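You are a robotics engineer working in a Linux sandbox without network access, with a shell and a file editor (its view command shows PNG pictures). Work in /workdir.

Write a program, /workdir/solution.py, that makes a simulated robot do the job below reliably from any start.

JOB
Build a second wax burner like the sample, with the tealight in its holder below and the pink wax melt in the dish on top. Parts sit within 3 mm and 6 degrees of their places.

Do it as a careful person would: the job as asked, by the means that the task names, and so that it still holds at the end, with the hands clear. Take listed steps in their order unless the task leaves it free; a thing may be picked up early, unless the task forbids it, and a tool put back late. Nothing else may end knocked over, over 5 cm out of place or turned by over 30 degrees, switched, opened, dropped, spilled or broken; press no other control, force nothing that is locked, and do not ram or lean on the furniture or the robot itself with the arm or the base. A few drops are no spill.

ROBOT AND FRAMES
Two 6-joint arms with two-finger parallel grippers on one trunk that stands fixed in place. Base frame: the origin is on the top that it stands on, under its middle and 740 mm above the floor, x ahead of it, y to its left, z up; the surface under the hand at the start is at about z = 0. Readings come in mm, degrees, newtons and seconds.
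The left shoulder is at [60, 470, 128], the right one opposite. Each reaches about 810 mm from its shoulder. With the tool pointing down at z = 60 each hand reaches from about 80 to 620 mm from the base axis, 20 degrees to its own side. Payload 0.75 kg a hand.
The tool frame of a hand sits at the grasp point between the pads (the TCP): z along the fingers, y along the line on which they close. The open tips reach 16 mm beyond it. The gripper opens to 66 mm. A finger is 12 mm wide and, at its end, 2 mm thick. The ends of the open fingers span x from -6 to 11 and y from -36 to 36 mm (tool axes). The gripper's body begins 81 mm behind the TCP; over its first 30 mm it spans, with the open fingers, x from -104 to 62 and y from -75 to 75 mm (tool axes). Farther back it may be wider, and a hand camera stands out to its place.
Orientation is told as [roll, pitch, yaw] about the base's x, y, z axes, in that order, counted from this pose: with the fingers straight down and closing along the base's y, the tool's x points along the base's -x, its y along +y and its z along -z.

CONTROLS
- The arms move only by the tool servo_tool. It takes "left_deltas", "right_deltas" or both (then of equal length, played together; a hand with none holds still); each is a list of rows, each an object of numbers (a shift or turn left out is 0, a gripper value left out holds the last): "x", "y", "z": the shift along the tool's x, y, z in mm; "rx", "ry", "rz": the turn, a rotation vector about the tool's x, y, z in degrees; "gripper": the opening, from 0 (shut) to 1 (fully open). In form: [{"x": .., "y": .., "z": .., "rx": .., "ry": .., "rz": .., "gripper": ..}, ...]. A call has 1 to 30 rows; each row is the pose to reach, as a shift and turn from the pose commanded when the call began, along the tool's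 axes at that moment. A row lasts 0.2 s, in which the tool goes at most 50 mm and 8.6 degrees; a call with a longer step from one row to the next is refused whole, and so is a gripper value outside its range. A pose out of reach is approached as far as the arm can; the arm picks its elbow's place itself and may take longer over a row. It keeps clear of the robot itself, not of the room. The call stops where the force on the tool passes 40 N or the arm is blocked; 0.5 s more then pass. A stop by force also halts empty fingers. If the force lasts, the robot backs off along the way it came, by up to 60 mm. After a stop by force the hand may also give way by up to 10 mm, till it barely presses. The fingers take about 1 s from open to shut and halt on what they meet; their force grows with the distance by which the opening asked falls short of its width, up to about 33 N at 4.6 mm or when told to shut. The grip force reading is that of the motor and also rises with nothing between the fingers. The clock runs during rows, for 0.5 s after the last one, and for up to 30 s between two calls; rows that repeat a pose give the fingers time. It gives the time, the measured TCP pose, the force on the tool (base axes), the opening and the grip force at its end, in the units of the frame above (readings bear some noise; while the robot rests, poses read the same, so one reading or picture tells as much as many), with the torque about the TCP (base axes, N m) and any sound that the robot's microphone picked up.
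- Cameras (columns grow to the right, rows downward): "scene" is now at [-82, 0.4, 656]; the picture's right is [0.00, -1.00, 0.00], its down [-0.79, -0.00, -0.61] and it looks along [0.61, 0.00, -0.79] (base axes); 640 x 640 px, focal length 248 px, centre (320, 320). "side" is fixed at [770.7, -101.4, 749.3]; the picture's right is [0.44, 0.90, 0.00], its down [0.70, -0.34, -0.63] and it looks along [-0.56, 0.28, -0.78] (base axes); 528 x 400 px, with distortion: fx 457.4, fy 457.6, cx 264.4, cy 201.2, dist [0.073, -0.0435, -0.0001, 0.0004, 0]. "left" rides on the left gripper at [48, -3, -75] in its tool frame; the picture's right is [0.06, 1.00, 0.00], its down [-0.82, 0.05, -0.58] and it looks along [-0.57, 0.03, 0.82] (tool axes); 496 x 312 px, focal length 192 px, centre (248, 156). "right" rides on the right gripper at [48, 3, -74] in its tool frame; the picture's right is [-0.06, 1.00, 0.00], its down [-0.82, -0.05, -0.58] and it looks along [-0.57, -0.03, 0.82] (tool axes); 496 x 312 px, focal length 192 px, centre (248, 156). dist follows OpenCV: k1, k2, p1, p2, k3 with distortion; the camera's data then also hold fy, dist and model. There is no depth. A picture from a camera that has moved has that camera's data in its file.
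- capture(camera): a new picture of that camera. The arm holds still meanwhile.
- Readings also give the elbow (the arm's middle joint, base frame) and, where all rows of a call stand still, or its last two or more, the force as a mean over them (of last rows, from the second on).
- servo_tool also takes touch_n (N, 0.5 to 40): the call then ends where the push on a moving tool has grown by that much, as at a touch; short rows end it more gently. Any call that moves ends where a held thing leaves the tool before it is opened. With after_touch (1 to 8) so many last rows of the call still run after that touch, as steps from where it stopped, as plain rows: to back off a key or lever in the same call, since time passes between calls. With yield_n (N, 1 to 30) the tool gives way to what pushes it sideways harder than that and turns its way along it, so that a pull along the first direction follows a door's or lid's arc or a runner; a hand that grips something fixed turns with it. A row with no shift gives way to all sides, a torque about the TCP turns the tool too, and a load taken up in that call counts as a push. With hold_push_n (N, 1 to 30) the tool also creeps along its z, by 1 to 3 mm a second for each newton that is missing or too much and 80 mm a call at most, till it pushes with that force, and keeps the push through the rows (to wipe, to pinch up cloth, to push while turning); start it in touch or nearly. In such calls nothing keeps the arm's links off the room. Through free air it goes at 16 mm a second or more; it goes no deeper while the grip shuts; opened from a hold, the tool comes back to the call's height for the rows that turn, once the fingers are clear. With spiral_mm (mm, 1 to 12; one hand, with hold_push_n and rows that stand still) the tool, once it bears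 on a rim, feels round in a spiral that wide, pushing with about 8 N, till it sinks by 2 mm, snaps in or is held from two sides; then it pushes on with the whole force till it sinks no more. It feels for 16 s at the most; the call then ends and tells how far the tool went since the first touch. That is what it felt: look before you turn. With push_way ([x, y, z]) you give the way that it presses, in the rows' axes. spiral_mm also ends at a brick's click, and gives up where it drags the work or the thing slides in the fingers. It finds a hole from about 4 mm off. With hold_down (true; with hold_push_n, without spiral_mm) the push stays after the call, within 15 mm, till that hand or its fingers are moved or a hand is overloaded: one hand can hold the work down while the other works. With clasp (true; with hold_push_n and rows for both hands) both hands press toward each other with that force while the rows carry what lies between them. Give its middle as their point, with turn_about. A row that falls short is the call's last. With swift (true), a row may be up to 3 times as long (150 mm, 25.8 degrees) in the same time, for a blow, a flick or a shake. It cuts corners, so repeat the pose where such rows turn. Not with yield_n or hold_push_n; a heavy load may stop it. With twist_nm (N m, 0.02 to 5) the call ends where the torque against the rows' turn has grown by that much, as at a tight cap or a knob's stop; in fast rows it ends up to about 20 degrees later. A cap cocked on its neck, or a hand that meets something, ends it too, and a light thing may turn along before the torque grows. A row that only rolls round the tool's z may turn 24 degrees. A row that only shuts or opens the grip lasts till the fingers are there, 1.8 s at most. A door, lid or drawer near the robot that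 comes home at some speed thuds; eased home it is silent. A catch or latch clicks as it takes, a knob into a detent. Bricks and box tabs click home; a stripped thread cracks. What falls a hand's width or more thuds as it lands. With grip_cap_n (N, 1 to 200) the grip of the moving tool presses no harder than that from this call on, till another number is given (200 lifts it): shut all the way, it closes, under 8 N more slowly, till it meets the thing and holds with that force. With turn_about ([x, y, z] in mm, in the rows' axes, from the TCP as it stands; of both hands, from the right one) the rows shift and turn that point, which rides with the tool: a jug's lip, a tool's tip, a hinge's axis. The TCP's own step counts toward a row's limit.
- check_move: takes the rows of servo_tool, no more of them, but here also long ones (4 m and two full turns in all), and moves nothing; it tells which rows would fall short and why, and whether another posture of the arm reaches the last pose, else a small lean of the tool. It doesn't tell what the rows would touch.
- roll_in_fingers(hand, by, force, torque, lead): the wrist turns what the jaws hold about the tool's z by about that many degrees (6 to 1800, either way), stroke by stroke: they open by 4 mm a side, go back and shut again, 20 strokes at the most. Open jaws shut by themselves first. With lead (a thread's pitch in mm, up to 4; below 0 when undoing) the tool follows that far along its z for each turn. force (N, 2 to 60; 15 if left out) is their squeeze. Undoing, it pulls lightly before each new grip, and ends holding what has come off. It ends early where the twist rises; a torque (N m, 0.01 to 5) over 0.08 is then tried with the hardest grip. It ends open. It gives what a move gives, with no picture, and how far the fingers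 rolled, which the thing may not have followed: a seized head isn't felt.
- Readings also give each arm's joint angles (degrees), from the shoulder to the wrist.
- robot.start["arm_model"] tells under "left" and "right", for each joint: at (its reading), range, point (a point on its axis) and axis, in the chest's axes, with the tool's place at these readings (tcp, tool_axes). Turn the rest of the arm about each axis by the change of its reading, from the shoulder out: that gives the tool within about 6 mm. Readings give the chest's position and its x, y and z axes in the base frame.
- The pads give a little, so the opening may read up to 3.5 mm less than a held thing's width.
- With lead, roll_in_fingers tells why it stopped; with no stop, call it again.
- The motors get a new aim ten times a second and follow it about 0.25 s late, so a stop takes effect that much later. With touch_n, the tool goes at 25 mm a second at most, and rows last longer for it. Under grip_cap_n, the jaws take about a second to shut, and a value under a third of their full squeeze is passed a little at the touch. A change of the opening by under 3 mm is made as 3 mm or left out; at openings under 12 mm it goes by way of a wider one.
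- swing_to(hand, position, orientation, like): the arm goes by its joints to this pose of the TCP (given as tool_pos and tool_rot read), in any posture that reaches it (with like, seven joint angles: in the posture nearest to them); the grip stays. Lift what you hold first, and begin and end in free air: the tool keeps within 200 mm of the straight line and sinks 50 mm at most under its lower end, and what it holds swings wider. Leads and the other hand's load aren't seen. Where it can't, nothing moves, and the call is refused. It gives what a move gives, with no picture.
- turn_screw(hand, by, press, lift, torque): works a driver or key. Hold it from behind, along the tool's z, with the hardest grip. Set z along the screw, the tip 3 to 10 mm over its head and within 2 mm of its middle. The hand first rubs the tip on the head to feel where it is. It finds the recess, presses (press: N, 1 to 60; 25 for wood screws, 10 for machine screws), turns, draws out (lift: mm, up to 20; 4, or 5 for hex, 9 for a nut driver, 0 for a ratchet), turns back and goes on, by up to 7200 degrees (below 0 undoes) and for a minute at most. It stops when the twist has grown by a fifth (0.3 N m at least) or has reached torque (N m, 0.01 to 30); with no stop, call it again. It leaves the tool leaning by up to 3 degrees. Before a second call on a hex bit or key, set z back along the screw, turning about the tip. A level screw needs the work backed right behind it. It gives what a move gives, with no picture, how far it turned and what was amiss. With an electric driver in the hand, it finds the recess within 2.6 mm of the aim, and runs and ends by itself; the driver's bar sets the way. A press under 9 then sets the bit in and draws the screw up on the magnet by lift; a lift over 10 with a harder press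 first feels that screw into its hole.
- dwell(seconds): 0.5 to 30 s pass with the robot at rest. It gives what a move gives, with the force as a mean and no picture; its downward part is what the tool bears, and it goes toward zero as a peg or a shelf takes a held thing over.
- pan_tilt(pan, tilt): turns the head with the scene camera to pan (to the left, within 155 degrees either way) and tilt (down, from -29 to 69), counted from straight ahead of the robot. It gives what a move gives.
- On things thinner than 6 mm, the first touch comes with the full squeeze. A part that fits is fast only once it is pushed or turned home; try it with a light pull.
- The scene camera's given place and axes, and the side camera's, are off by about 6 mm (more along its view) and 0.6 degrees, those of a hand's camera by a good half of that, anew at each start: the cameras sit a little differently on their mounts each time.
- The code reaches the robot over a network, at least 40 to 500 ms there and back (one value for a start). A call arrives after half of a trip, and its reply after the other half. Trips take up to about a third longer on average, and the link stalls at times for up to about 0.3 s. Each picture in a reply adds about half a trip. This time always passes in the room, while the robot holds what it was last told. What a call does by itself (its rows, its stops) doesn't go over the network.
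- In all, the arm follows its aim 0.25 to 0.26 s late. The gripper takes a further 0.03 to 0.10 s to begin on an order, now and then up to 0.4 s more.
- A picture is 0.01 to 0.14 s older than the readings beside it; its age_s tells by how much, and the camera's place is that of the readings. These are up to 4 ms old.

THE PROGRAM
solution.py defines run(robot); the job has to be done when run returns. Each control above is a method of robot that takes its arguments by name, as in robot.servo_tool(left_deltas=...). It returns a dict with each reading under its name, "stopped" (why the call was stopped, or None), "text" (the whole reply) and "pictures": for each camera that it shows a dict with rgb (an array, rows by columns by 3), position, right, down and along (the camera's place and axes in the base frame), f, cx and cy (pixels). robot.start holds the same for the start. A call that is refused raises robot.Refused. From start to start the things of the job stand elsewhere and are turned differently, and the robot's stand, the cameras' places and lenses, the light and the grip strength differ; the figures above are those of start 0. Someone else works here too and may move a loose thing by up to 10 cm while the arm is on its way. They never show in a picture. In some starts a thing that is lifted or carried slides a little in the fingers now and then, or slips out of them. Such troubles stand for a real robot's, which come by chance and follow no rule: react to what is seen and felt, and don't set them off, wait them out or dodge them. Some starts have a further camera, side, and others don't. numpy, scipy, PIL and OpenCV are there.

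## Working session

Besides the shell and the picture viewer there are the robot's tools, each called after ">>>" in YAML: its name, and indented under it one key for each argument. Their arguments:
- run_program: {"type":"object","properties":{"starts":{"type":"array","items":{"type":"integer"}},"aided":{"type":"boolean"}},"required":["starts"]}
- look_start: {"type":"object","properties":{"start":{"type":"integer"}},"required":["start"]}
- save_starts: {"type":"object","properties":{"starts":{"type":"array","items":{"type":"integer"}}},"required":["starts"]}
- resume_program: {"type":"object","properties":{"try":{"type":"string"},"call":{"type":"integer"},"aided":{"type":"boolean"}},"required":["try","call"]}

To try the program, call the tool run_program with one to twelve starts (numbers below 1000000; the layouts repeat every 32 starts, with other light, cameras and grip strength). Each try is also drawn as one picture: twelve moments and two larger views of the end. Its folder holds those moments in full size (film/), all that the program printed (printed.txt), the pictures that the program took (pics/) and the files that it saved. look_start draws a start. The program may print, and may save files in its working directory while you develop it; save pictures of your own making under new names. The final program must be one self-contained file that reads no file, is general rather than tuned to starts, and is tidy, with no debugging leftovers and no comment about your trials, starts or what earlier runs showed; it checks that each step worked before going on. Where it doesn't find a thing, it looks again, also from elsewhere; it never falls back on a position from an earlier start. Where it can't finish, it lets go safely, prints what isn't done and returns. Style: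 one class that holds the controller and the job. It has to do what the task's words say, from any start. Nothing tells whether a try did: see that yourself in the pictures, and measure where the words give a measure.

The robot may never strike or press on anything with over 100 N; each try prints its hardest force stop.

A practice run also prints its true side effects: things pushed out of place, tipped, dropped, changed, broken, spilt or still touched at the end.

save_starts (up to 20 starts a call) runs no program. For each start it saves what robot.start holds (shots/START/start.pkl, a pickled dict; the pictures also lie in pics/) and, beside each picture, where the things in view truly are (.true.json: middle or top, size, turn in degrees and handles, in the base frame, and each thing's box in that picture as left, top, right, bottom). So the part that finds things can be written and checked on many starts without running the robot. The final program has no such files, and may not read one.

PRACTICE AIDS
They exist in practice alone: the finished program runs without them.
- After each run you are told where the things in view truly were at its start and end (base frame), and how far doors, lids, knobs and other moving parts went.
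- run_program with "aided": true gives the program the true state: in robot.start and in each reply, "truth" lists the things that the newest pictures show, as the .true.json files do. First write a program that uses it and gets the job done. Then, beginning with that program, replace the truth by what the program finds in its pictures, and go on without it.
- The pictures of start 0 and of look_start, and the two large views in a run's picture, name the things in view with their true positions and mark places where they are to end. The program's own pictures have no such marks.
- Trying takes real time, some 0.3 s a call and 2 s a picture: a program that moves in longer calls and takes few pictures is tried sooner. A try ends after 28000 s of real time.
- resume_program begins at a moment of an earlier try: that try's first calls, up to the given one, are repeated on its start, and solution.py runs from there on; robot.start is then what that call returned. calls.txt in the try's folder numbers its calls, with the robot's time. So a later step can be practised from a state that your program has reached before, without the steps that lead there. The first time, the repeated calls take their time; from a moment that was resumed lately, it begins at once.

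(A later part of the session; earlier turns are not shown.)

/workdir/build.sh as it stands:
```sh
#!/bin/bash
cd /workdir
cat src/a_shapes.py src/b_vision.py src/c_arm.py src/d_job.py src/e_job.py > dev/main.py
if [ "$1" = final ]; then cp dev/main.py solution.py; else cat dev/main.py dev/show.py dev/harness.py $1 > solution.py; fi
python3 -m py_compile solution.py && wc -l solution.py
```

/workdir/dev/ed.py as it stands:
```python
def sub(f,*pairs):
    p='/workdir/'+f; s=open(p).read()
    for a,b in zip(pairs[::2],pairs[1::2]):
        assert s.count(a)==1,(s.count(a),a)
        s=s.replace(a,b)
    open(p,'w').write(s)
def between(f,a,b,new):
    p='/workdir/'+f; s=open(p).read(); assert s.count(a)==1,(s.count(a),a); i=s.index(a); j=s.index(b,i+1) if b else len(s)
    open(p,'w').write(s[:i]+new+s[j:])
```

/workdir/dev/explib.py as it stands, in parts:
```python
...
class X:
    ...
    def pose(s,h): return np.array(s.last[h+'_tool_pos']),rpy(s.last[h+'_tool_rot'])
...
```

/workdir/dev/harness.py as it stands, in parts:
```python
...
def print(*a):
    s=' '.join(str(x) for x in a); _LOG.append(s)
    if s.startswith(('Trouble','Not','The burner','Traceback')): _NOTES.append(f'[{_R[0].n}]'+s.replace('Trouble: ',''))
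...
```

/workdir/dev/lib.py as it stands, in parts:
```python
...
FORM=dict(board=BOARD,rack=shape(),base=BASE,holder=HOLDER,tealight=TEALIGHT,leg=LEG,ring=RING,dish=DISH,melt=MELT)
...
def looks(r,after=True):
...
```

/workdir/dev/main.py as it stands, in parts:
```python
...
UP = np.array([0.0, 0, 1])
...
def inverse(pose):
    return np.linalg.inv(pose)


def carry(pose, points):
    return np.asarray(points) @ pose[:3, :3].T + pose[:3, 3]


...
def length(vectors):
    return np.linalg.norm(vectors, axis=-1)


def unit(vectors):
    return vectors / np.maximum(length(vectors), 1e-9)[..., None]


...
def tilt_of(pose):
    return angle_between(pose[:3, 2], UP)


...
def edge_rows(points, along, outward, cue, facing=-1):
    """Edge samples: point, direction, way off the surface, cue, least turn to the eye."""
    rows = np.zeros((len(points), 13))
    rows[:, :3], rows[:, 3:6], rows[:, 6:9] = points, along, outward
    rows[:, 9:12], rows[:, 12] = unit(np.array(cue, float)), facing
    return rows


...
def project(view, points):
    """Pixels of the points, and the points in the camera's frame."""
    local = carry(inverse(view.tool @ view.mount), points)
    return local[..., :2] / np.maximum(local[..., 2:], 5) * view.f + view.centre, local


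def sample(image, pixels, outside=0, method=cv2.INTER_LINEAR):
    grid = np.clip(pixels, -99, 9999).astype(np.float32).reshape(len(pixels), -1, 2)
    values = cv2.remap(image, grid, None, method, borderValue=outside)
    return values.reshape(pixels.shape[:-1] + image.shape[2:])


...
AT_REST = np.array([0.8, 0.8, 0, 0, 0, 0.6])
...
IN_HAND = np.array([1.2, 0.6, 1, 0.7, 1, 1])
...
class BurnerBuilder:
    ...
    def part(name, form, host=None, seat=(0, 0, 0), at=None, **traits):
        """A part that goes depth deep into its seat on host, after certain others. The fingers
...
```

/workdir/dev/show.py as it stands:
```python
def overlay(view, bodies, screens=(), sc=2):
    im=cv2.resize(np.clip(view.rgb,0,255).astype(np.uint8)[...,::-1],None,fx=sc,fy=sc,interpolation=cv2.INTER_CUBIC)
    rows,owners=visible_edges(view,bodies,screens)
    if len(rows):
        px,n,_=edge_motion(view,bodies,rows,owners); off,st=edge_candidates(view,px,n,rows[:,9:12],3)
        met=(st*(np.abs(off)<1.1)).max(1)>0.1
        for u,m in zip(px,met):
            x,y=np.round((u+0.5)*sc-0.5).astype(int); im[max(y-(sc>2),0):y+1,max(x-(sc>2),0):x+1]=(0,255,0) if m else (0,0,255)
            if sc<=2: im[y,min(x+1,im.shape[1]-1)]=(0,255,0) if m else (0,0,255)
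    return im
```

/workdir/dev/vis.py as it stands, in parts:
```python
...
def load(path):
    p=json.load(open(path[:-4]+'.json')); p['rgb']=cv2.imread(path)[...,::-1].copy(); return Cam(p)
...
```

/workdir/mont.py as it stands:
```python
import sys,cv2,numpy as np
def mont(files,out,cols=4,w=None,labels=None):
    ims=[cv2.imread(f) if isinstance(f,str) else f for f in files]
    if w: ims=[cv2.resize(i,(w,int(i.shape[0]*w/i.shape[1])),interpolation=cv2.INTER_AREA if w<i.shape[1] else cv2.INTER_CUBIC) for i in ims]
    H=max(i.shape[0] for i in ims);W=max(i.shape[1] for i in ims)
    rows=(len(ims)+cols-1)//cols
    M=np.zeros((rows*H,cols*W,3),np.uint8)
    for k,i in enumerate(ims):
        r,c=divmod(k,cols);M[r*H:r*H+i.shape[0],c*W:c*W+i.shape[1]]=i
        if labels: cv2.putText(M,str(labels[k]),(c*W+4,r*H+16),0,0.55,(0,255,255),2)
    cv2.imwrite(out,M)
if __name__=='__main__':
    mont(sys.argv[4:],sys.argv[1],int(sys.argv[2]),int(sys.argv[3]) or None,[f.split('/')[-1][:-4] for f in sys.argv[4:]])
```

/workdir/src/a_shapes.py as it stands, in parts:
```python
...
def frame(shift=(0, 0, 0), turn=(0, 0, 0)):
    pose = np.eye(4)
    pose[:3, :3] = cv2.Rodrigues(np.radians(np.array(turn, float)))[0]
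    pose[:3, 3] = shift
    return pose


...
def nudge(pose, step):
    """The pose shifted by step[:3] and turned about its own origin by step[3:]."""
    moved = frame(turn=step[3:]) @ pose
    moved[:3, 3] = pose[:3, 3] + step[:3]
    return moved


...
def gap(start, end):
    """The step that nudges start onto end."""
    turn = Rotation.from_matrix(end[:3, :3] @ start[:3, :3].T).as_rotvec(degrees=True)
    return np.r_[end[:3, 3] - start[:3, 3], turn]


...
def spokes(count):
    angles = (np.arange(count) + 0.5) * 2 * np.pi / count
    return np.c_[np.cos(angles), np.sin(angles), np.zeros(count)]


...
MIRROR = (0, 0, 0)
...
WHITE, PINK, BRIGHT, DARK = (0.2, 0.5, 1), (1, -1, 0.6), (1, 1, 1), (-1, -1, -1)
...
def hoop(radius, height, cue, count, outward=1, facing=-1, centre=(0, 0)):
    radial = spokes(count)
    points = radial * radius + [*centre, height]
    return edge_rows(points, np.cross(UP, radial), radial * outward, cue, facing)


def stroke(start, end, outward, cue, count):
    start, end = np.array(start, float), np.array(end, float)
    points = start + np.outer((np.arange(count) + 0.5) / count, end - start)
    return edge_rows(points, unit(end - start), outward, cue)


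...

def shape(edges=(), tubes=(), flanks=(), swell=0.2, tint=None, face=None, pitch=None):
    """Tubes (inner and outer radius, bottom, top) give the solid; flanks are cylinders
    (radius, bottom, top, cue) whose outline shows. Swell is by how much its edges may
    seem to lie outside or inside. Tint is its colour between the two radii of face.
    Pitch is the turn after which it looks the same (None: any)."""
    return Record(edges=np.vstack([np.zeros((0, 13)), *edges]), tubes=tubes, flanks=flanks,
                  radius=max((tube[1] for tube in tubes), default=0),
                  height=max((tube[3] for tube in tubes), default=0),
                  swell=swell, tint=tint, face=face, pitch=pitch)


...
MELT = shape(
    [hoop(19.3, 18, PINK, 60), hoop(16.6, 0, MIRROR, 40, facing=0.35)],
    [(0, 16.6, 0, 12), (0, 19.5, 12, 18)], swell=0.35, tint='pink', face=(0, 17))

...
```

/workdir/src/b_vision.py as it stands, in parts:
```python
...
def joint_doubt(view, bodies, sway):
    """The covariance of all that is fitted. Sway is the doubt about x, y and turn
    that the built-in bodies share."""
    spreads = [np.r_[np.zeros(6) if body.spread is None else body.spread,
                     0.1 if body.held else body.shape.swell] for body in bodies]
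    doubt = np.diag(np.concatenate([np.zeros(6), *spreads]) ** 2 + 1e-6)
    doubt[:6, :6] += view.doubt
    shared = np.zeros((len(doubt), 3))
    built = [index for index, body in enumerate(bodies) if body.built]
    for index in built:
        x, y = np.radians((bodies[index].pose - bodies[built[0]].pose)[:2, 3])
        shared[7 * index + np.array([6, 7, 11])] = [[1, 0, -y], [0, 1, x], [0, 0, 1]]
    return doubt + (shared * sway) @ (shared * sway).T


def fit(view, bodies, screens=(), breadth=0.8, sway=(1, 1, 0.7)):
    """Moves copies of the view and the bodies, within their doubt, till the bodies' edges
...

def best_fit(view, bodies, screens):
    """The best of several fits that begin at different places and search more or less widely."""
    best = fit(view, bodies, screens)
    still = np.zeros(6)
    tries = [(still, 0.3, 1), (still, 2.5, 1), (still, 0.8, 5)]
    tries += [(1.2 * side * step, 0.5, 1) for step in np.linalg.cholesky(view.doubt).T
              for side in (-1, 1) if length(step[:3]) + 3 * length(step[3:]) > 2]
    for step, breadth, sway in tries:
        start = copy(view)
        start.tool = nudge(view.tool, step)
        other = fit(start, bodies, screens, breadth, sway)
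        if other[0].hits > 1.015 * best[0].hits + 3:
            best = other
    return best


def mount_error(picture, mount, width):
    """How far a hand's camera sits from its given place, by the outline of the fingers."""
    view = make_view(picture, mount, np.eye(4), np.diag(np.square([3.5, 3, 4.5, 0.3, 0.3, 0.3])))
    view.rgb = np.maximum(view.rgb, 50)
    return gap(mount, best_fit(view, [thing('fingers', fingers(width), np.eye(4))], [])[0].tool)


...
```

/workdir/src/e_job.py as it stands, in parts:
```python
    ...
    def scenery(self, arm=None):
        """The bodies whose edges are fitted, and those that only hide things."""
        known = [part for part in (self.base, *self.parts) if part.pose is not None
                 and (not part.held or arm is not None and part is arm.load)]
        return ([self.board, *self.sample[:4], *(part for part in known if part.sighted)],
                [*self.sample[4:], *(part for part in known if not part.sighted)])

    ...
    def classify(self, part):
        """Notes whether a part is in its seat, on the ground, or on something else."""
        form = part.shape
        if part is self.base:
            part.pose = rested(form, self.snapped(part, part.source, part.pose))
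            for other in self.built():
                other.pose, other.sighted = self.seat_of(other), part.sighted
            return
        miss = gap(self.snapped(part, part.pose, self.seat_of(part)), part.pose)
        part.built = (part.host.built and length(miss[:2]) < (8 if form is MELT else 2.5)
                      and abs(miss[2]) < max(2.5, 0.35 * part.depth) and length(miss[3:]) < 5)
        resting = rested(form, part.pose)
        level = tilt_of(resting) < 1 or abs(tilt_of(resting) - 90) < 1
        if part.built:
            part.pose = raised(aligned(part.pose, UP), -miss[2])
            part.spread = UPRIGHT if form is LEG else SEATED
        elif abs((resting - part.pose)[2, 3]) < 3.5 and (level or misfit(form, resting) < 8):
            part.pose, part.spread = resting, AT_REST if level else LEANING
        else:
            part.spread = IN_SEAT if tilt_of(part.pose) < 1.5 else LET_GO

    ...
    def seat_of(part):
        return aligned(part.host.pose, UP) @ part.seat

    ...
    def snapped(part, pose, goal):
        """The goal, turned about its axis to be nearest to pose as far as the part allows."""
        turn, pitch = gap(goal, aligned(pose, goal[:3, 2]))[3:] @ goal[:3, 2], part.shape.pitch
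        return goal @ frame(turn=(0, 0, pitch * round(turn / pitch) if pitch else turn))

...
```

View /workdir/pics/z.png

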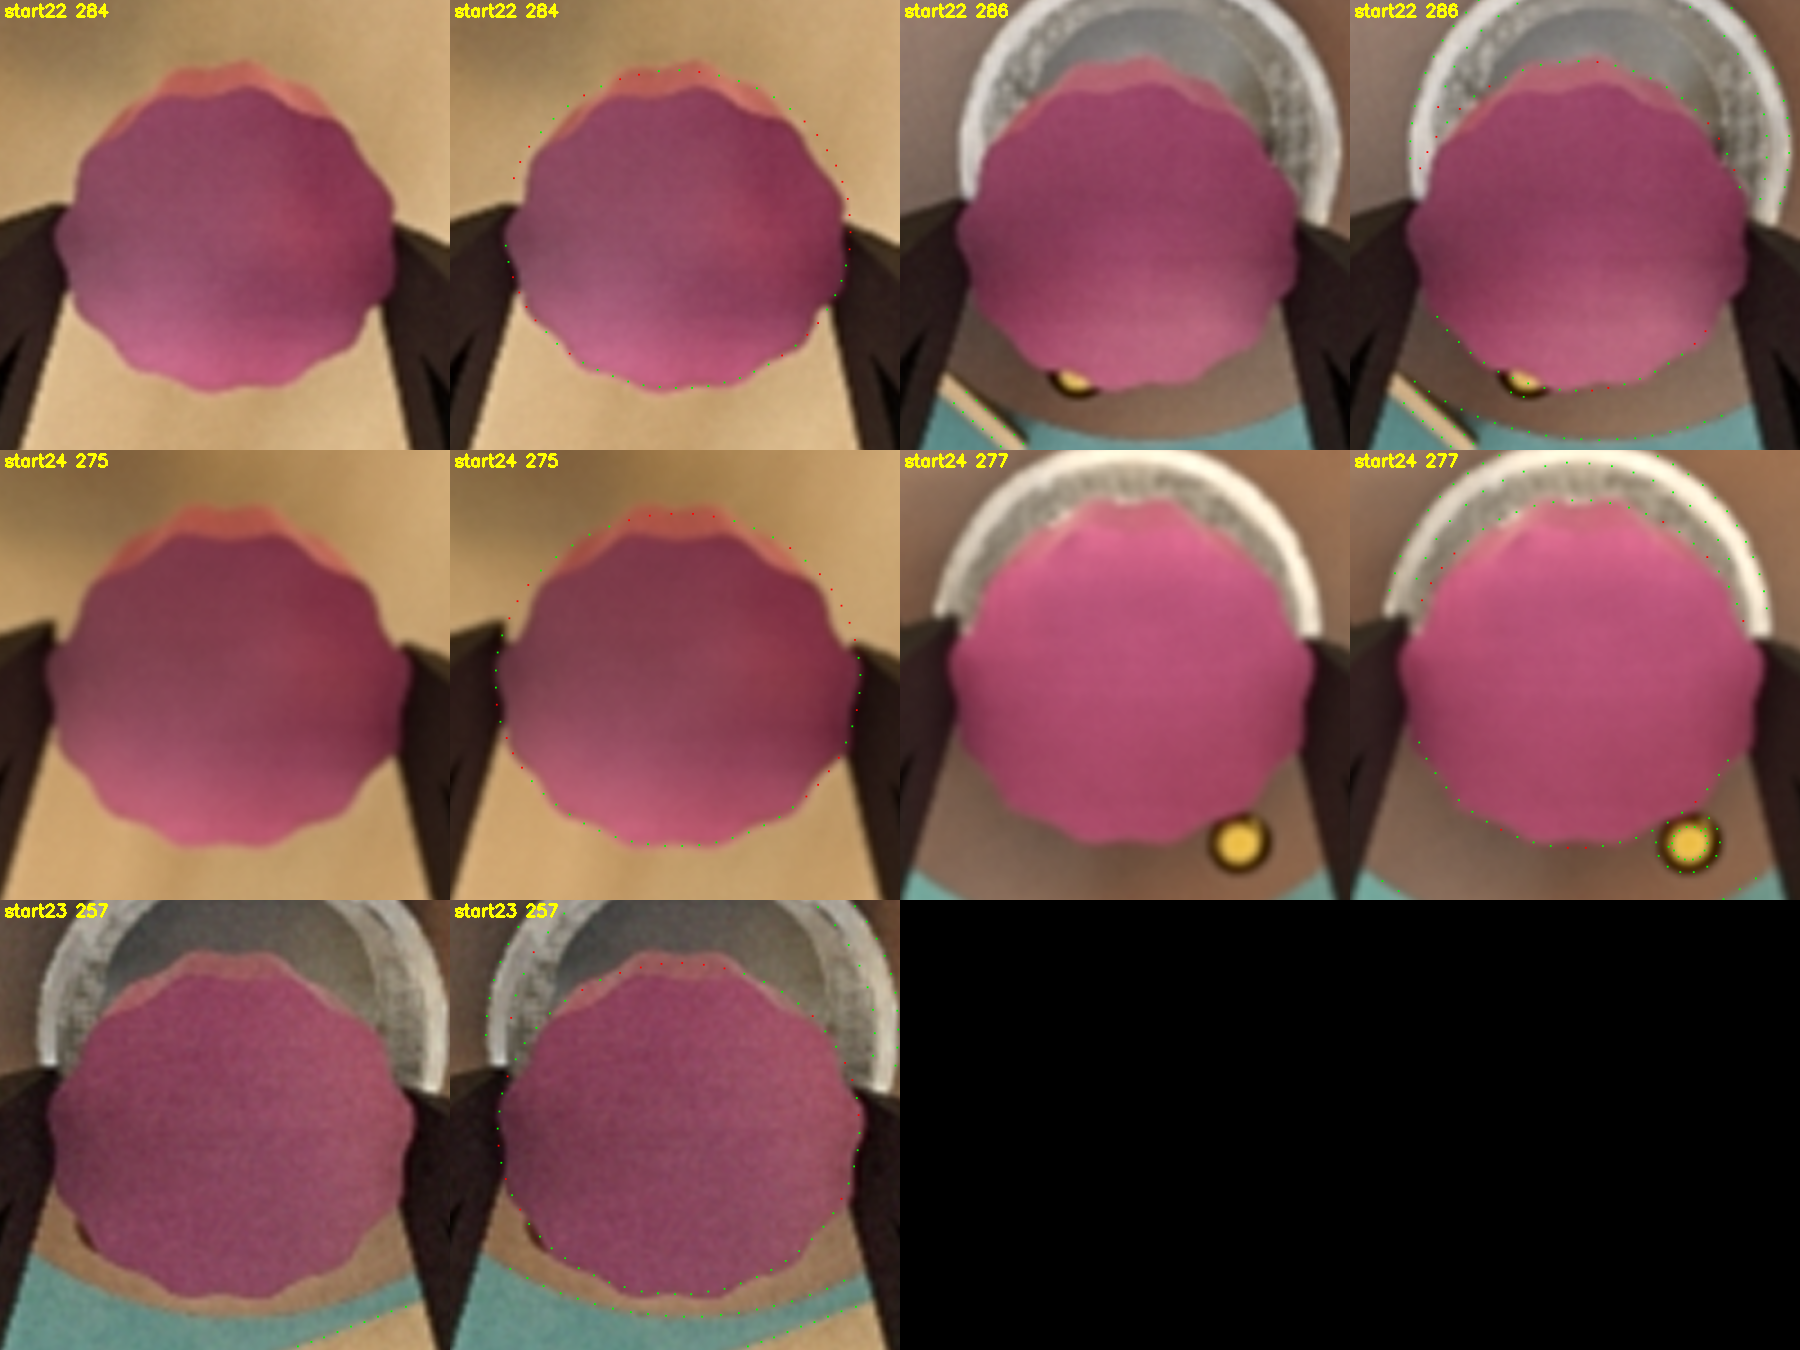

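```bash
cd /workdir/dev; cat > ml.py <<'E'
from lib import *
from scipy.optimize import least_squares
def lob(R,a,h,cue,n=72,facing=-1,kind=0):
    t=(np.arange(n)+.5)*2*np.pi/n
    def pts(t):
        r=R+a*(np.cos(12*t) if kind==0 else (np.abs(np.cos(6*t))-.6366)*2)
        return np.c_[r*np.cos(t),r*np.sin(t),np.full(n,h)]
    al=unit(pts(t+1e-3)-pts(t-1e-3))
    return edge_rows(pts(t),al,np.cross(al,UP),cue,facing)
D=[]
for r in range(15,28):
    try: L=looks(f'016_start{r}')
    except IndexError: continue
    k=0
    for n,(v,B) in L.items():
        m=[b for b in B if b.name=='melt']
        if m and v.who=='pick' and tilt_of(m[0].pose)<1 and length(carry(inverse(v.tool),m[0].pose[:3,3]))<45: D.append((r,n,v,m[0]))
print(len(D))
pickle.dump(D,open('/tmp/melt.pkl','wb'))
ims=[]
for r,n,v,m in D[::2][:8]:
    t=np.radians(np.arange(0,360,.4)); rr=np.arange(14,25,.08)
    P=np.stack([np.outer(rr,np.cos(t)),np.outer(rr,np.sin(t)),np.full((len(rr),len(t)),18.)],-1)
    im=sample(v.rgb,project(v,carry(m.pose,P))[0],method=cv2.INTER_CUBIC).clip(0,255).astype(np.uint8)[...,::-1].copy()
    for q in (18,19,20): im[int((q-14)/.08),::6]=(0,255,0)
    ims.append(im)
cv2.imwrite('/workdir/pics/z.png',np.vstack(ims))
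E
python3 ml.py
```

```text
29
```

View /workdir/pics/z.png

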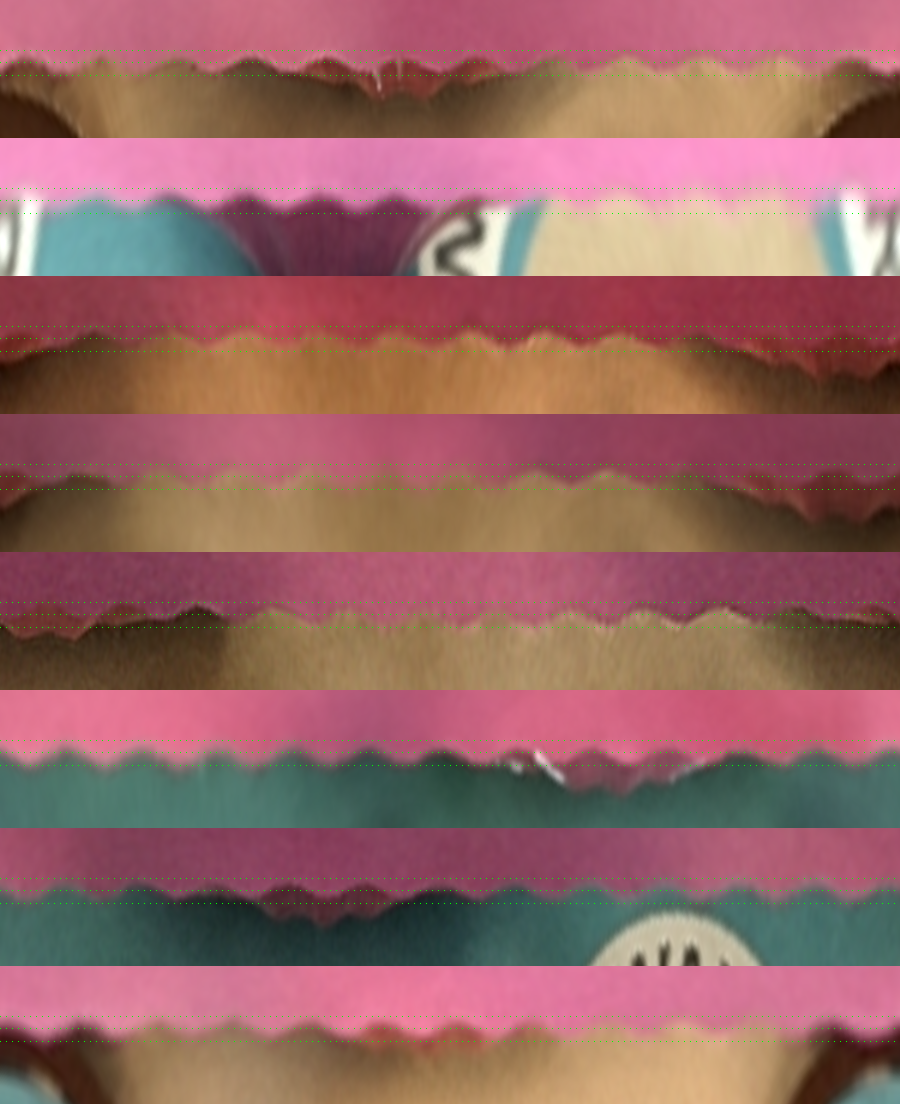

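```bash
cd /workdir/dev; python3 - <<'E'
from ed import *
sub('src/a_shapes.py',"""def stroke(start, end, outward, cue, count):""","""def scallop(radius, height, cue, facing=-1):
    \"\"\"A rim with twelve lobes.\"\"\"
    radial, phase = spokes(72), spokes(6)[np.arange(72) % 6]
    along = unit(np.cross(UP, radial) - 0.37 * phase[:, 1:2] * radial)
    points = radial * radius * (1 + 0.031 * phase[:, :1]) + UP * height
    return edge_rows(points, along, np.cross(along, UP), cue, facing)


def stroke(start, end, outward, cue, count):""",
"def shape(edges=(), tubes=(), flanks=(), swell=0.2, tint=None, face=None, pitch=None):",
"def shape(edges=(), tubes=(), flanks=(), swell=0.2, spin=0, tint=None, face=None, pitch=None):",
"""    seem to lie outside or inside. Tint is its colour between the two radii of face.
    Pitch is the turn after which it looks the same (None: any).\"\"\"""",
"""    seem to lie outside or inside, spin by how much it may be turned otherwise than thought.
    Tint is its colour between the two radii of face. Pitch is the turn after which it fits
    its seat again (None: any).\"\"\"""",
"swell=swell, tint=tint, face=face, pitch=pitch)","swell=swell, spin=spin, tint=tint, face=face, pitch=pitch)",
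"""    [hoop(19.3, 18, PINK, 60), hoop(16.6, 0, MIRROR, 40, facing=0.35)],
    [(0, 16.6, 0, 12), (0, 19.5, 12, 18)], swell=0.35, tint='pink', face=(0, 17))""",
"""    [scallop(19.4, 18, PINK), scallop(16.6, 0, MIRROR, 0.25)],
    [(0, 16.6, 0, 12), (0, 19.2, 12, 18)], spin=9, tint='pink', face=(0, 17))""")
sub('src/b_vision.py',"""    spreads = [np.r_[np.zeros(6) if body.spread is None else body.spread,
                     0.1 if body.held else body.shape.swell] for body in bodies]
    doubt = np.diag(np.concatenate([np.zeros(6), *spreads]) ** 2 + 1e-6)
""","""    spreads = np.zeros((len(bodies), 7))
    for own, body in zip(spreads, bodies):
        own[5:] = (0, 0.1) if body.held else (body.shape.spin, body.shape.swell)
        own[:6] += 0 if body.spread is None else body.spread
    doubt = np.diag(np.r_[np.zeros(6), spreads.ravel()] ** 2 + 1e-6)
""")
sub('src/e_job.py',"""        miss = gap(self.snapped(part, part.pose, self.seat_of(part)), part.pose)
        part.built = (part.host.built and length(miss[:2]) < (8 if form is MELT else 2.5)
                      and abs(miss[2]) < max(2.5, 0.35 * part.depth) and length(miss[3:]) < 5)
""","""        part.built = part.host.built
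        if part.built:
            miss = gap(self.snapped(part, part.pose, self.seat_of(part)), part.pose)
            part.built = (length(miss[:2]) < (8 if form is MELT else 2.5) and length(miss[3:]) < 5
                          and abs(miss[2]) < max(2.5, 0.35 * part.depth))
""")
E
cd ..; ./build.sh; cd dev; cat > ml2.py <<'E'
from lib import *
D=pickle.load(open('/tmp/melt.pkl','rb'))
def form(R,Rb,fc,cue=PINK): return shape([scallop(R, 18, cue), scallop(Rb, 0, MIRROR, fc)],[(0, 16.6, 0, 12), (0, 19.2, 12, 18)], spin=9, tint='pink', face=(0, 17))
for R,Rb,fc in [(19.4,16.6,.25),(19.4,16.2,.25),(19.4,15.8,.25),(19.4,17,.25),(19.4,16.6,.18),(19.4,16.6,.3),(19.2,16.6,.25),(19.6,16.6,.25)]:
    out=[]
    for r,n,v,m in D:
        b=copy(m); b.shape=form(R,Rb,fc); v.doubt=np.zeros((6,6))
        f=fit(v,[b])[1][0]; out.append([f.match,f.seen,f.swell,*gap(b.pose,f.pose)[[0,1,5]]])
    out=np.array(out); print(R,Rb,fc,out.mean(0),np.sort(out[:,0])[:8])
E
python3 ml2.py
```

```text
1752 solution.py
19.4 16.6 0.25 [ 0.94 79.1  -0.16  0.01  0.02 -1.64] [0.53 0.65 0.68 0.7  0.93 0.95 0.97 0.97]
19.4 16.2 0.25 [ 0.93 78.9  -0.16  0.01  0.02 -1.55] [0.63 0.64 0.67 0.92 0.92 0.93 0.93 0.94]
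19.4 15.8 0.25 [ 0.91 77.66 -0.17  0.01  0.02 -1.25] [0.51 0.66 0.68 0.8  0.82 0.88 0.88 0.9 ]
19.4 17 0.25 [ 0.95 78.76 -0.19  0.02 -0.01 -1.79] [0.51 0.65 0.71 0.93 0.96 0.97 0.97 0.97]
19.4 16.6 0.18 [ 0.95 85.9  -0.17  0.01  0.01 -1.8 ] [0.67 0.67 0.68 0.96 0.97 0.97 0.98 0.98]
19.4 16.6 0.3 [ 0.93 74.79 -0.17  0.02  0.01 -1.68] [0.56 0.6  0.61 0.61 0.93 0.96 0.97 0.97]
19.2 16.6 0.25 [ 0.94 79.07 -0.01  0.01  0.02 -1.71] [0.57 0.6  0.67 0.85 0.92 0.94 0.97 0.97]
19.6 16.6 0.25 [ 0.93 79.   -0.33  0.03  0.02 -1.92] [0.54 0.57 0.62 0.66 0.94 0.96 0.96 0.96]
```

```bash
cd /workdir/dev; python3 - <<'E'
from ed import *
sub('src/a_shapes.py',"[scallop(19.4, 18, PINK), scallop(16.6, 0, MIRROR, 0.25)]","[scallop(19.25, 18, PINK), scallop(16.6, 0, MIRROR, 0.2)]")
between('src/b_vision.py',"def best_fit(","def mount_error",'''def best_fit(view, bodies, screens):
    """The best of several fits that begin at different places and search more or less widely."""
    best = fit(view, bodies, screens)
    still = np.zeros(6)
    tries = [(still, 0.3, 1, 0), (still, 2.5, 1, 0), (still, 0.8, 5, 0)]
    tries += [(1.2 * side * step, 0.5, 1, 0) for step in np.linalg.cholesky(view.doubt).T
              for side in (-1, 1) if length(step[:3]) + 3 * length(step[3:]) > 2]
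    if any(body.shape.spin and body.seen for body in best[1]):
        tries += [(still, 0.5, 1, spin) for spin in (1.1, -1.1)]
    for step, breadth, sway, spin in tries:
        start, spun = copy(view), [copy(body) for body in bodies]
        start.tool = nudge(view.tool, step)
        for body in spun:
            body.pose = body.pose @ frame(turn=UP * spin * body.shape.spin)
        other = fit(start, spun, screens, breadth, sway)
        if other[0].hits > 1.015 * best[0].hits + 3:
            best = other
    return best


''')
sub('src/e_job.py',"""        return ([self.board, *self.sample[:4], *(part for part in known if part.sighted)],
                [*self.sample[4:], *(part for part in known if not part.sighted)])""",
"""        return ([self.board, *self.sample[:3], *(part for part in known if part.sighted)],
                [*self.sample[3:], *(part for part in known if not part.sighted)])""")
E
cd ..; ./build.sh; cd dev; cat > ml3.py <<'E'
from lib import *
# replay held-melt looks with the lobed shape
for r in (15,16,17,18,19,20,21,22,23,24,25,27):
    L=looks(f'016_start{r}'); g=None; out=[]
    for n,(v,B) in L.items():
        m=[b for b in B if b.name=='melt']
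        if not m: continue
        m=m[0]; v.doubt=np.diag(np.square([.1,.1,.1,.02,.02,.02]))
        if v.who=='pick':
            b=copy(m); b.spread=AT_REST; f=best_fit(v,[b],[])[1][0]; g=inverse(v.tool)@f.pose; g[1,3]=0; out.append(f'\n  P{f.match:.2f}')
        elif m.held and g is not None:
            b=copy(m); b.pose=g; b.spread=IN_HAND; f=best_fit(v,[b],[])[1][0]; d=gap(g,f.pose)
            out.append(f'H{f.match:.2f} x{d[0]:.1f} z{d[2]:.1f} t{d[4]:.1f} s{d[5]:.0f};')
    print(r,' '.join(out).replace('\n  P','P').replace('; P',';\n    P'))
E
python3 ml3.py
```

```text
1756 solution.py
15 P1.00 P0.99 P1.00 H0.83 x0.2 z-0.3 t-1.5 s0; H0.81 x0.1 z-1.0 t-1.7 s0; H0.67 x0.2 z0.5 t-0.3 s-0; H0.92 x-0.1 z1.0 t-0.4 s0;
    P0.97 P0.97 P0.98 H0.73 x0.1 z1.5 t-2.2 s-0; H0.73 x0.7 z-0.4 t-1.8 s-1; H0.79 x0.2 z1.0 t-0.7 s1; H0.97 x0.3 z0.1 t0.2 s0;
16 P1.00 P0.75 P0.00 P0.00 P0.00 P0.00 P0.00 P0.00 P0.00 P0.00 P0.00 P0.00 P1.00 P1.00 P1.00 P0.00 P0.00 P0.00 P0.99 P1.00 P0.97 H0.94 x-0.3 z0.4 t0.0 s0; H0.76 x-0.2 z0.4 t-0.5 s1; H0.81 x-0.2 z0.5 t-0.2 s0; H0.78 x-0.2 z0.3 t0.8 s1;
    P0.99 P0.94 P0.93 H0.78 x-0.6 z1.7 t-2.6 s0; H0.92 x-0.4 z-0.2 t-0.1 s0; H0.93 x-0.4 z0.1 t0.3 s-0; H1.00 x-0.4 z0.1 t0.4 s-0; H0.99 x-0.4 z0.1 t0.3 s-0;
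17 P1.00 P1.00 P0.99 H0.99 x0.9 z0.6 t0.8 s0; H0.68 x0.6 z2.9 t-0.7 s0; H0.68 x0.8 z2.7 t-0.2 s0; H0.72 x0.6 z2.6 t0.2 s0;
    P0.97 P0.98 P0.99 H0.79 x0.5 z-0.0 t-1.5 s0; H0.99 x0.5 z0.5 t0.3 s-0; H1.00 x0.5 z0.7 t0.6 s-0; H1.00 x0.5 z0.5 t0.5 s-0; H1.00 x0.6 z0.4 t0.6 s-0;
18 P0.66 P0.44 P0.54 P0.00 P0.00 P0.00 P0.00 P0.00 P0.00 P0.00 P0.00 P0.00 P0.00 P0.00 P0.00 P0.00 P0.00 P0.00 P0.73 P0.00 P0.00 P0.00 P0.97 P0.99 P0.95 H0.83 x-1.1 z0.1 t-1.5 s-0; H0.93 x-1.1 z0.1 t-0.0 s0; H0.90 x-1.1 z0.3 t0.1 s0; H1.00 x-1.1 z0.1 t0.1 s-0;
19 P1.00 P1.00 P0.98 H0.98 x0.8 z0.1 t0.4 s0; H1.00 x0.7 z0.3 t0.3 s0; H1.00 x0.6 z0.3 t0.2 s0; H1.00 x0.7 z0.3 t0.4 s-0; H0.99 x0.7 z0.3 t0.3 s0;
20 P1.00 P1.00 P0.99 H0.78 x-0.6 z0.1 t-0.5 s0; H0.81 x-1.0 z2.1 t-0.3 s-1; H0.84 x-1.0 z2.0 t0.5 s-1; H0.92 x-1.1 z1.7 t0.2 s-1;
    P1.00 P1.00 P0.99 H0.79 x0.2 z-0.9 t-1.8 s-0; H0.98 x0.1 z-0.1 t0.2 s-0; H0.97 x0.1 z0.0 t0.2 s-1; H0.98 x0.1 z-0.0 t0.4 s-1; H1.00 x0.1 z0.1 t0.4 s-1;
21 P1.00 P0.89 P1.00 P0.00 P0.00 P0.00 P1.00 P1.00 P0.99 H0.89 x0.2 z0.6 t0.1 s-0; H0.94 x-0.1 z3.4 t0.4 s-0; H0.86 x-0.0 z3.1 t0.5 s-0; H0.92 x0.0 z2.5 t0.5 s-0; H0.89 x-0.2 z0.7 t-1.5 s0;
    P0.99 P0.99 P0.98 H0.70 x-0.9 z0.4 t-1.8 s0; H0.94 x-1.0 z0.2 t-0.0 s0; H0.94 x-1.0 z0.3 t0.3 s0; H1.00 x-0.9 z0.1 t0.3 s0;
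22 P1.00 P0.99 P0.99 H0.76 x0.4 z-0.2 t-1.4 s-0; H0.97 x0.1 z2.1 t0.8 s-0; H0.76 x0.2 z-0.5 t-0.6 s-0; H0.97 x0.1 z2.0 t0.8 s-0;
    P1.00 P0.98 P0.98 H0.66 x3.5 z2.3 t-2.3 s0; H0.70 x3.5 z1.9 t-0.5 s-1; H0.71 x3.7 z1.0 t-0.3 s-1; H1.00 x3.5 z1.9 t0.3 s-1;
23 P1.00 P0.97 P0.99 H0.87 x-0.2 z-0.5 t-1.5 s-0; H0.90 x-0.4 z1.7 t0.2 s-0; H0.87 x-0.3 z1.4 t0.1 s-0; H0.91 x-0.0 z1.5 t1.5 s-0;
    P1.00 P0.99 P0.94 H0.74 x0.5 z0.7 t-2.0 s0; H0.69 x0.5 z0.1 t-0.4 s0; H0.88 x0.5 z-0.2 t-0.2 s0; H1.00 x0.6 z0.1 t0.6 s0; H0.99 x0.6 z0.1 t0.5 s-0;
24 P1.00 P0.94 P0.00 P0.00 P0.00 P0.00 P0.00 P0.00 P0.00 P0.00 P0.00 P0.00 P1.00 P0.94 P0.00 P1.00 P0.88 P1.00 P0.00 P0.00 P0.00 P0.00 P0.00 P0.00 P1.00 P1.00 P1.00 H0.84 x0.2 z0.2 t-0.6 s0; H0.87 x-0.2 z2.6 t-0.1 s-0; H0.90 x-0.1 z2.5 t-0.6 s-0; H0.90 x-0.1 z2.2 t0.1 s-0;
    P1.00 P0.99 P0.99 H0.64 x0.5 z0.3 t-2.4 s-0; H0.91 x0.3 z0.4 t-0.2 s-0; H0.86 x0.3 z1.0 t-0.1 s-0; H0.97 x0.5 z0.1 t0.1 s-0; H0.98 x0.4 z0.1 t-0.0 s-0;
25 P0.98 P0.80 P0.76 P0.00 P0.00 P0.00 P0.00 P0.00 P0.00 P0.00 P0.00 P0.00 P0.93 P0.97 P0.98 P1.00 P1.00 P0.00 P0.99 P1.00 P0.98 H0.92 x-0.6 z0.1 t0.7 s0; H0.82 x-0.6 z-0.4 t0.3 s0; H0.90 x-0.5 z0.1 t0.8 s0; H0.88 x-0.5 z0.1 t1.6 s-0;
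    P1.00 P0.99 P0.94 H0.73 x1.1 z-0.5 t-1.6 s1; H0.85 x1.0 z0.4 t0.1 s2; H0.95 x1.1 z0.4 t0.6 s1; H1.00 x1.1 z0.4 t0.7 s1;
27 P0.99 P1.00 P0.98 H0.94 x1.0 z-0.3 t0.4 s0; H0.98 x0.9 z0.1 t0.4 s-0; H0.94 x0.9 z-0.1 t0.4 s-0; H0.99 x0.9 z-0.2 t0.5 s-0;
```

```bash
cd /workdir/dev; cat > ml3.py <<'E'
from lib import *
import lib
cue=eval(sys.argv[1])
FORM['melt']=shape([scallop(19.25, 18, cue), scallop(float(sys.argv[2]), 0, MIRROR, float(sys.argv[3]))],[(0, 16.6, 0, 12), (0, 19.2, 12, 18)], spin=9, tint='pink', face=(0, 17))
A=[]
for r in (15,16,17,18,19,20,21,22,23,24,25,27):
    L=looks(f'016_start{r}'); g=None; out=[]; last=None
    for n,(v,B) in L.items():
        m=[b for b in B if b.name=='melt']
        if not m: continue
        m=m[0]; v.doubt=np.diag(np.square([.1,.1,.1,.02,.02,.02]))
        if v.who=='pick': last=(v,m)
        elif m.held:
            if last is not None:
                w,b=last; b=copy(b); b.spread=AT_REST; f=best_fit(w,[b],[])[1][0]; g=inverse(w.tool)@f.pose; g[1,3]=0; last=None; sw=f.swell; out.append('\n   ')
            b=copy(m); b.pose=g; b.spread=IN_HAND; b.swell=sw; f=best_fit(v,[b],[])[1][0]; d=gap(g,f.pose)
            out.append(f'{f.match:.2f} x{d[0]:.1f} z{d[2]:.1f} t{d[4]:.1f};'); A.append([f.match,*np.abs(d[[0,2,4]])])
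    if len(sys.argv)>4: print(r,' '.join(out))
A=np.array(A); print(sys.argv[1:],A.mean(0),np.sort(A[:,0])[:8])
E
(python3 ml3.py PINK 16.6 0.2; python3 ml3.py MIRROR 16.2 0.2;  python3 ml3.py MIRROR 17 0.2) & (python3 ml3.py MIRROR 16.6 0.2 v;  python3 ml3.py MIRROR 16.6 0.3 ); wait
```

```text
15 
    0.99 x0.1 z0.1 t0.5; 1.00 x0.2 z0.1 t0.6; 1.00 x0.2 z0.1 t0.5; 0.99 x-0.0 z-0.1 t-0.3; 
    0.98 x0.2 z0.6 t0.5; 0.98 x0.5 z-0.0 t0.8; 0.98 x0.6 z-0.2 t0.7; 0.95 x0.4 z-0.2 t0.1;
16 
    0.99 x-0.2 z0.2 t0.1; 0.98 x-0.1 z0.1 t0.3; 0.98 x-0.1 z0.2 t0.2; 0.88 x-0.2 z0.3 t0.9; 
    1.00 x-0.4 z0.0 t0.5; 0.97 x-0.3 z-0.4 t0.1; 0.97 x-0.2 z-0.3 t0.4; 1.00 x-0.2 z-0.5 t0.4; 0.99 x-0.2 z-0.5 t0.2;
17 
    0.97 x1.1 z0.3 t0.7; 0.99 x1.2 z0.3 t0.9; 0.99 x1.4 z0.1 t1.1; 0.91 x1.1 z0.2 t0.3; 
    1.00 x0.4 z0.8 t0.5; 0.96 x0.7 z0.1 t0.3; 1.00 x0.7 z0.3 t0.4; 0.97 x0.7 z0.3 t0.6; 1.00 x0.8 z0.2 t0.6;
18 
    1.00 x-1.0 z-0.1 t0.1; 1.00 x-0.9 z-0.3 t0.2; 1.00 x-0.9 z-0.4 t-0.0; 1.00 x-0.9 z-0.3 t0.0;
19 
    0.99 x0.5 z0.5 t0.5; 0.99 x0.5 z0.6 t0.2; 1.00 x0.5 z0.6 t0.2; 1.00 x0.6 z0.5 t0.4; 0.99 x0.5 z0.5 t0.3;
20 
    0.94 x-0.5 z0.2 t0.8; 0.98 x-0.7 z0.5 t0.6; 0.98 x-0.6 z0.4 t0.4; 0.98 x-0.8 z0.5 t0.0; 
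    1.00 x0.0 z0.2 t0.4; 1.00 x0.1 z-0.1 t0.4; 0.98 x0.1 z-0.1 t0.3; 0.98 x0.2 z-0.2 t0.3; 1.00 x0.2 z-0.1 t0.3;
21 
    1.00 x0.4 z0.5 t0.4; 0.99 x0.6 z0.7 t0.6; 0.99 x0.5 z0.6 t0.3; 1.00 x0.5 z0.5 t0.4; 0.98 x0.1 z0.2 t-1.5; 
    1.00 x-0.9 z0.4 t0.5; 0.96 x-0.8 z-0.0 t0.1; 1.00 x-0.7 z-0.1 t0.3; 1.00 x-0.7 z-0.2 t0.3;
22 
    1.00 x0.4 z0.1 t0.7; 1.00 x0.4 z0.3 t0.4; 1.00 x0.3 z0.4 t0.0; 1.00 x0.3 z0.5 t0.2; 
    1.00 x3.6 z2.0 t0.8; 1.00 x3.8 z1.6 t0.9; 1.00 x4.0 z1.3 t1.3; 0.98 x3.7 z1.3 t0.0;
23 
    1.00 x-0.2 z-0.2 t0.5; 1.00 x-0.1 z-0.1 t0.6; 1.00 x-0.1 z-0.1 t0.4; 0.98 x0.0 z0.0 t0.7; 
    1.00 x0.4 z0.6 t0.6; 0.99 x0.6 z0.3 t0.7; 0.99 x0.6 z0.3 t0.5; 0.99 x0.6 z0.0 t0.5; 1.00 x0.6 z0.1 t0.5;
24 
    1.00 x0.2 z0.6 t0.8; 1.00 x0.2 z0.7 t0.5; 1.00 x0.2 z0.7 t0.7; 1.00 x0.2 z0.5 t0.2; 
    0.99 x0.5 z0.5 t0.6; 0.89 x0.6 z-0.1 t-0.1; 0.82 x0.7 z-0.3 t0.2; 0.96 x0.7 z-0.4 t-0.0; 0.98 x0.7 z-0.3 t-0.2;
25 
    0.98 x-0.4 z-0.3 t0.5; 1.00 x-0.4 z-0.2 t0.6; 0.99 x-0.4 z-0.3 t0.6; 0.90 x-0.4 z-0.2 t1.5; 
    1.00 x1.2 z0.3 t0.8; 1.00 x1.4 z0.1 t0.8; 0.99 x1.4 z0.1 t0.7; 1.00 x1.4 z-0.1 t0.7;
27 
    0.98 x0.9 z0.3 t0.8; 0.95 x0.8 z-0.1 t0.3; 0.93 x0.9 z0.1 t0.4; 0.99 x0.9 z0.0 t0.5;
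['MIRROR', '16.6', '0.2', 'v'] [0.98 0.67 0.34 0.48] [0.82 0.88 0.89 0.9  0.91 0.93 0.94 0.95]
['PINK', '16.6', '0.2'] [0.88 0.65 0.72 0.62] [0.62 0.65 0.66 0.68 0.68 0.72 0.73 0.74]
['MIRROR', '16.6', '0.3'] [0.98 0.65 0.39 0.31] [0.81 0.81 0.83 0.88 0.88 0.9  0.92 0.92]
['MIRROR', '16.2', '0.2'] [0.98 0.83 0.35 1.19] [0.81 0.86 0.91 0.92 0.92 0.92 0.93 0.94]
['MIRROR', '17', '0.2'] [0.98 0.61 0.51 0.41] [0.84 0.85 0.89 0.93 0.94 0.94 0.95 0.95]
```

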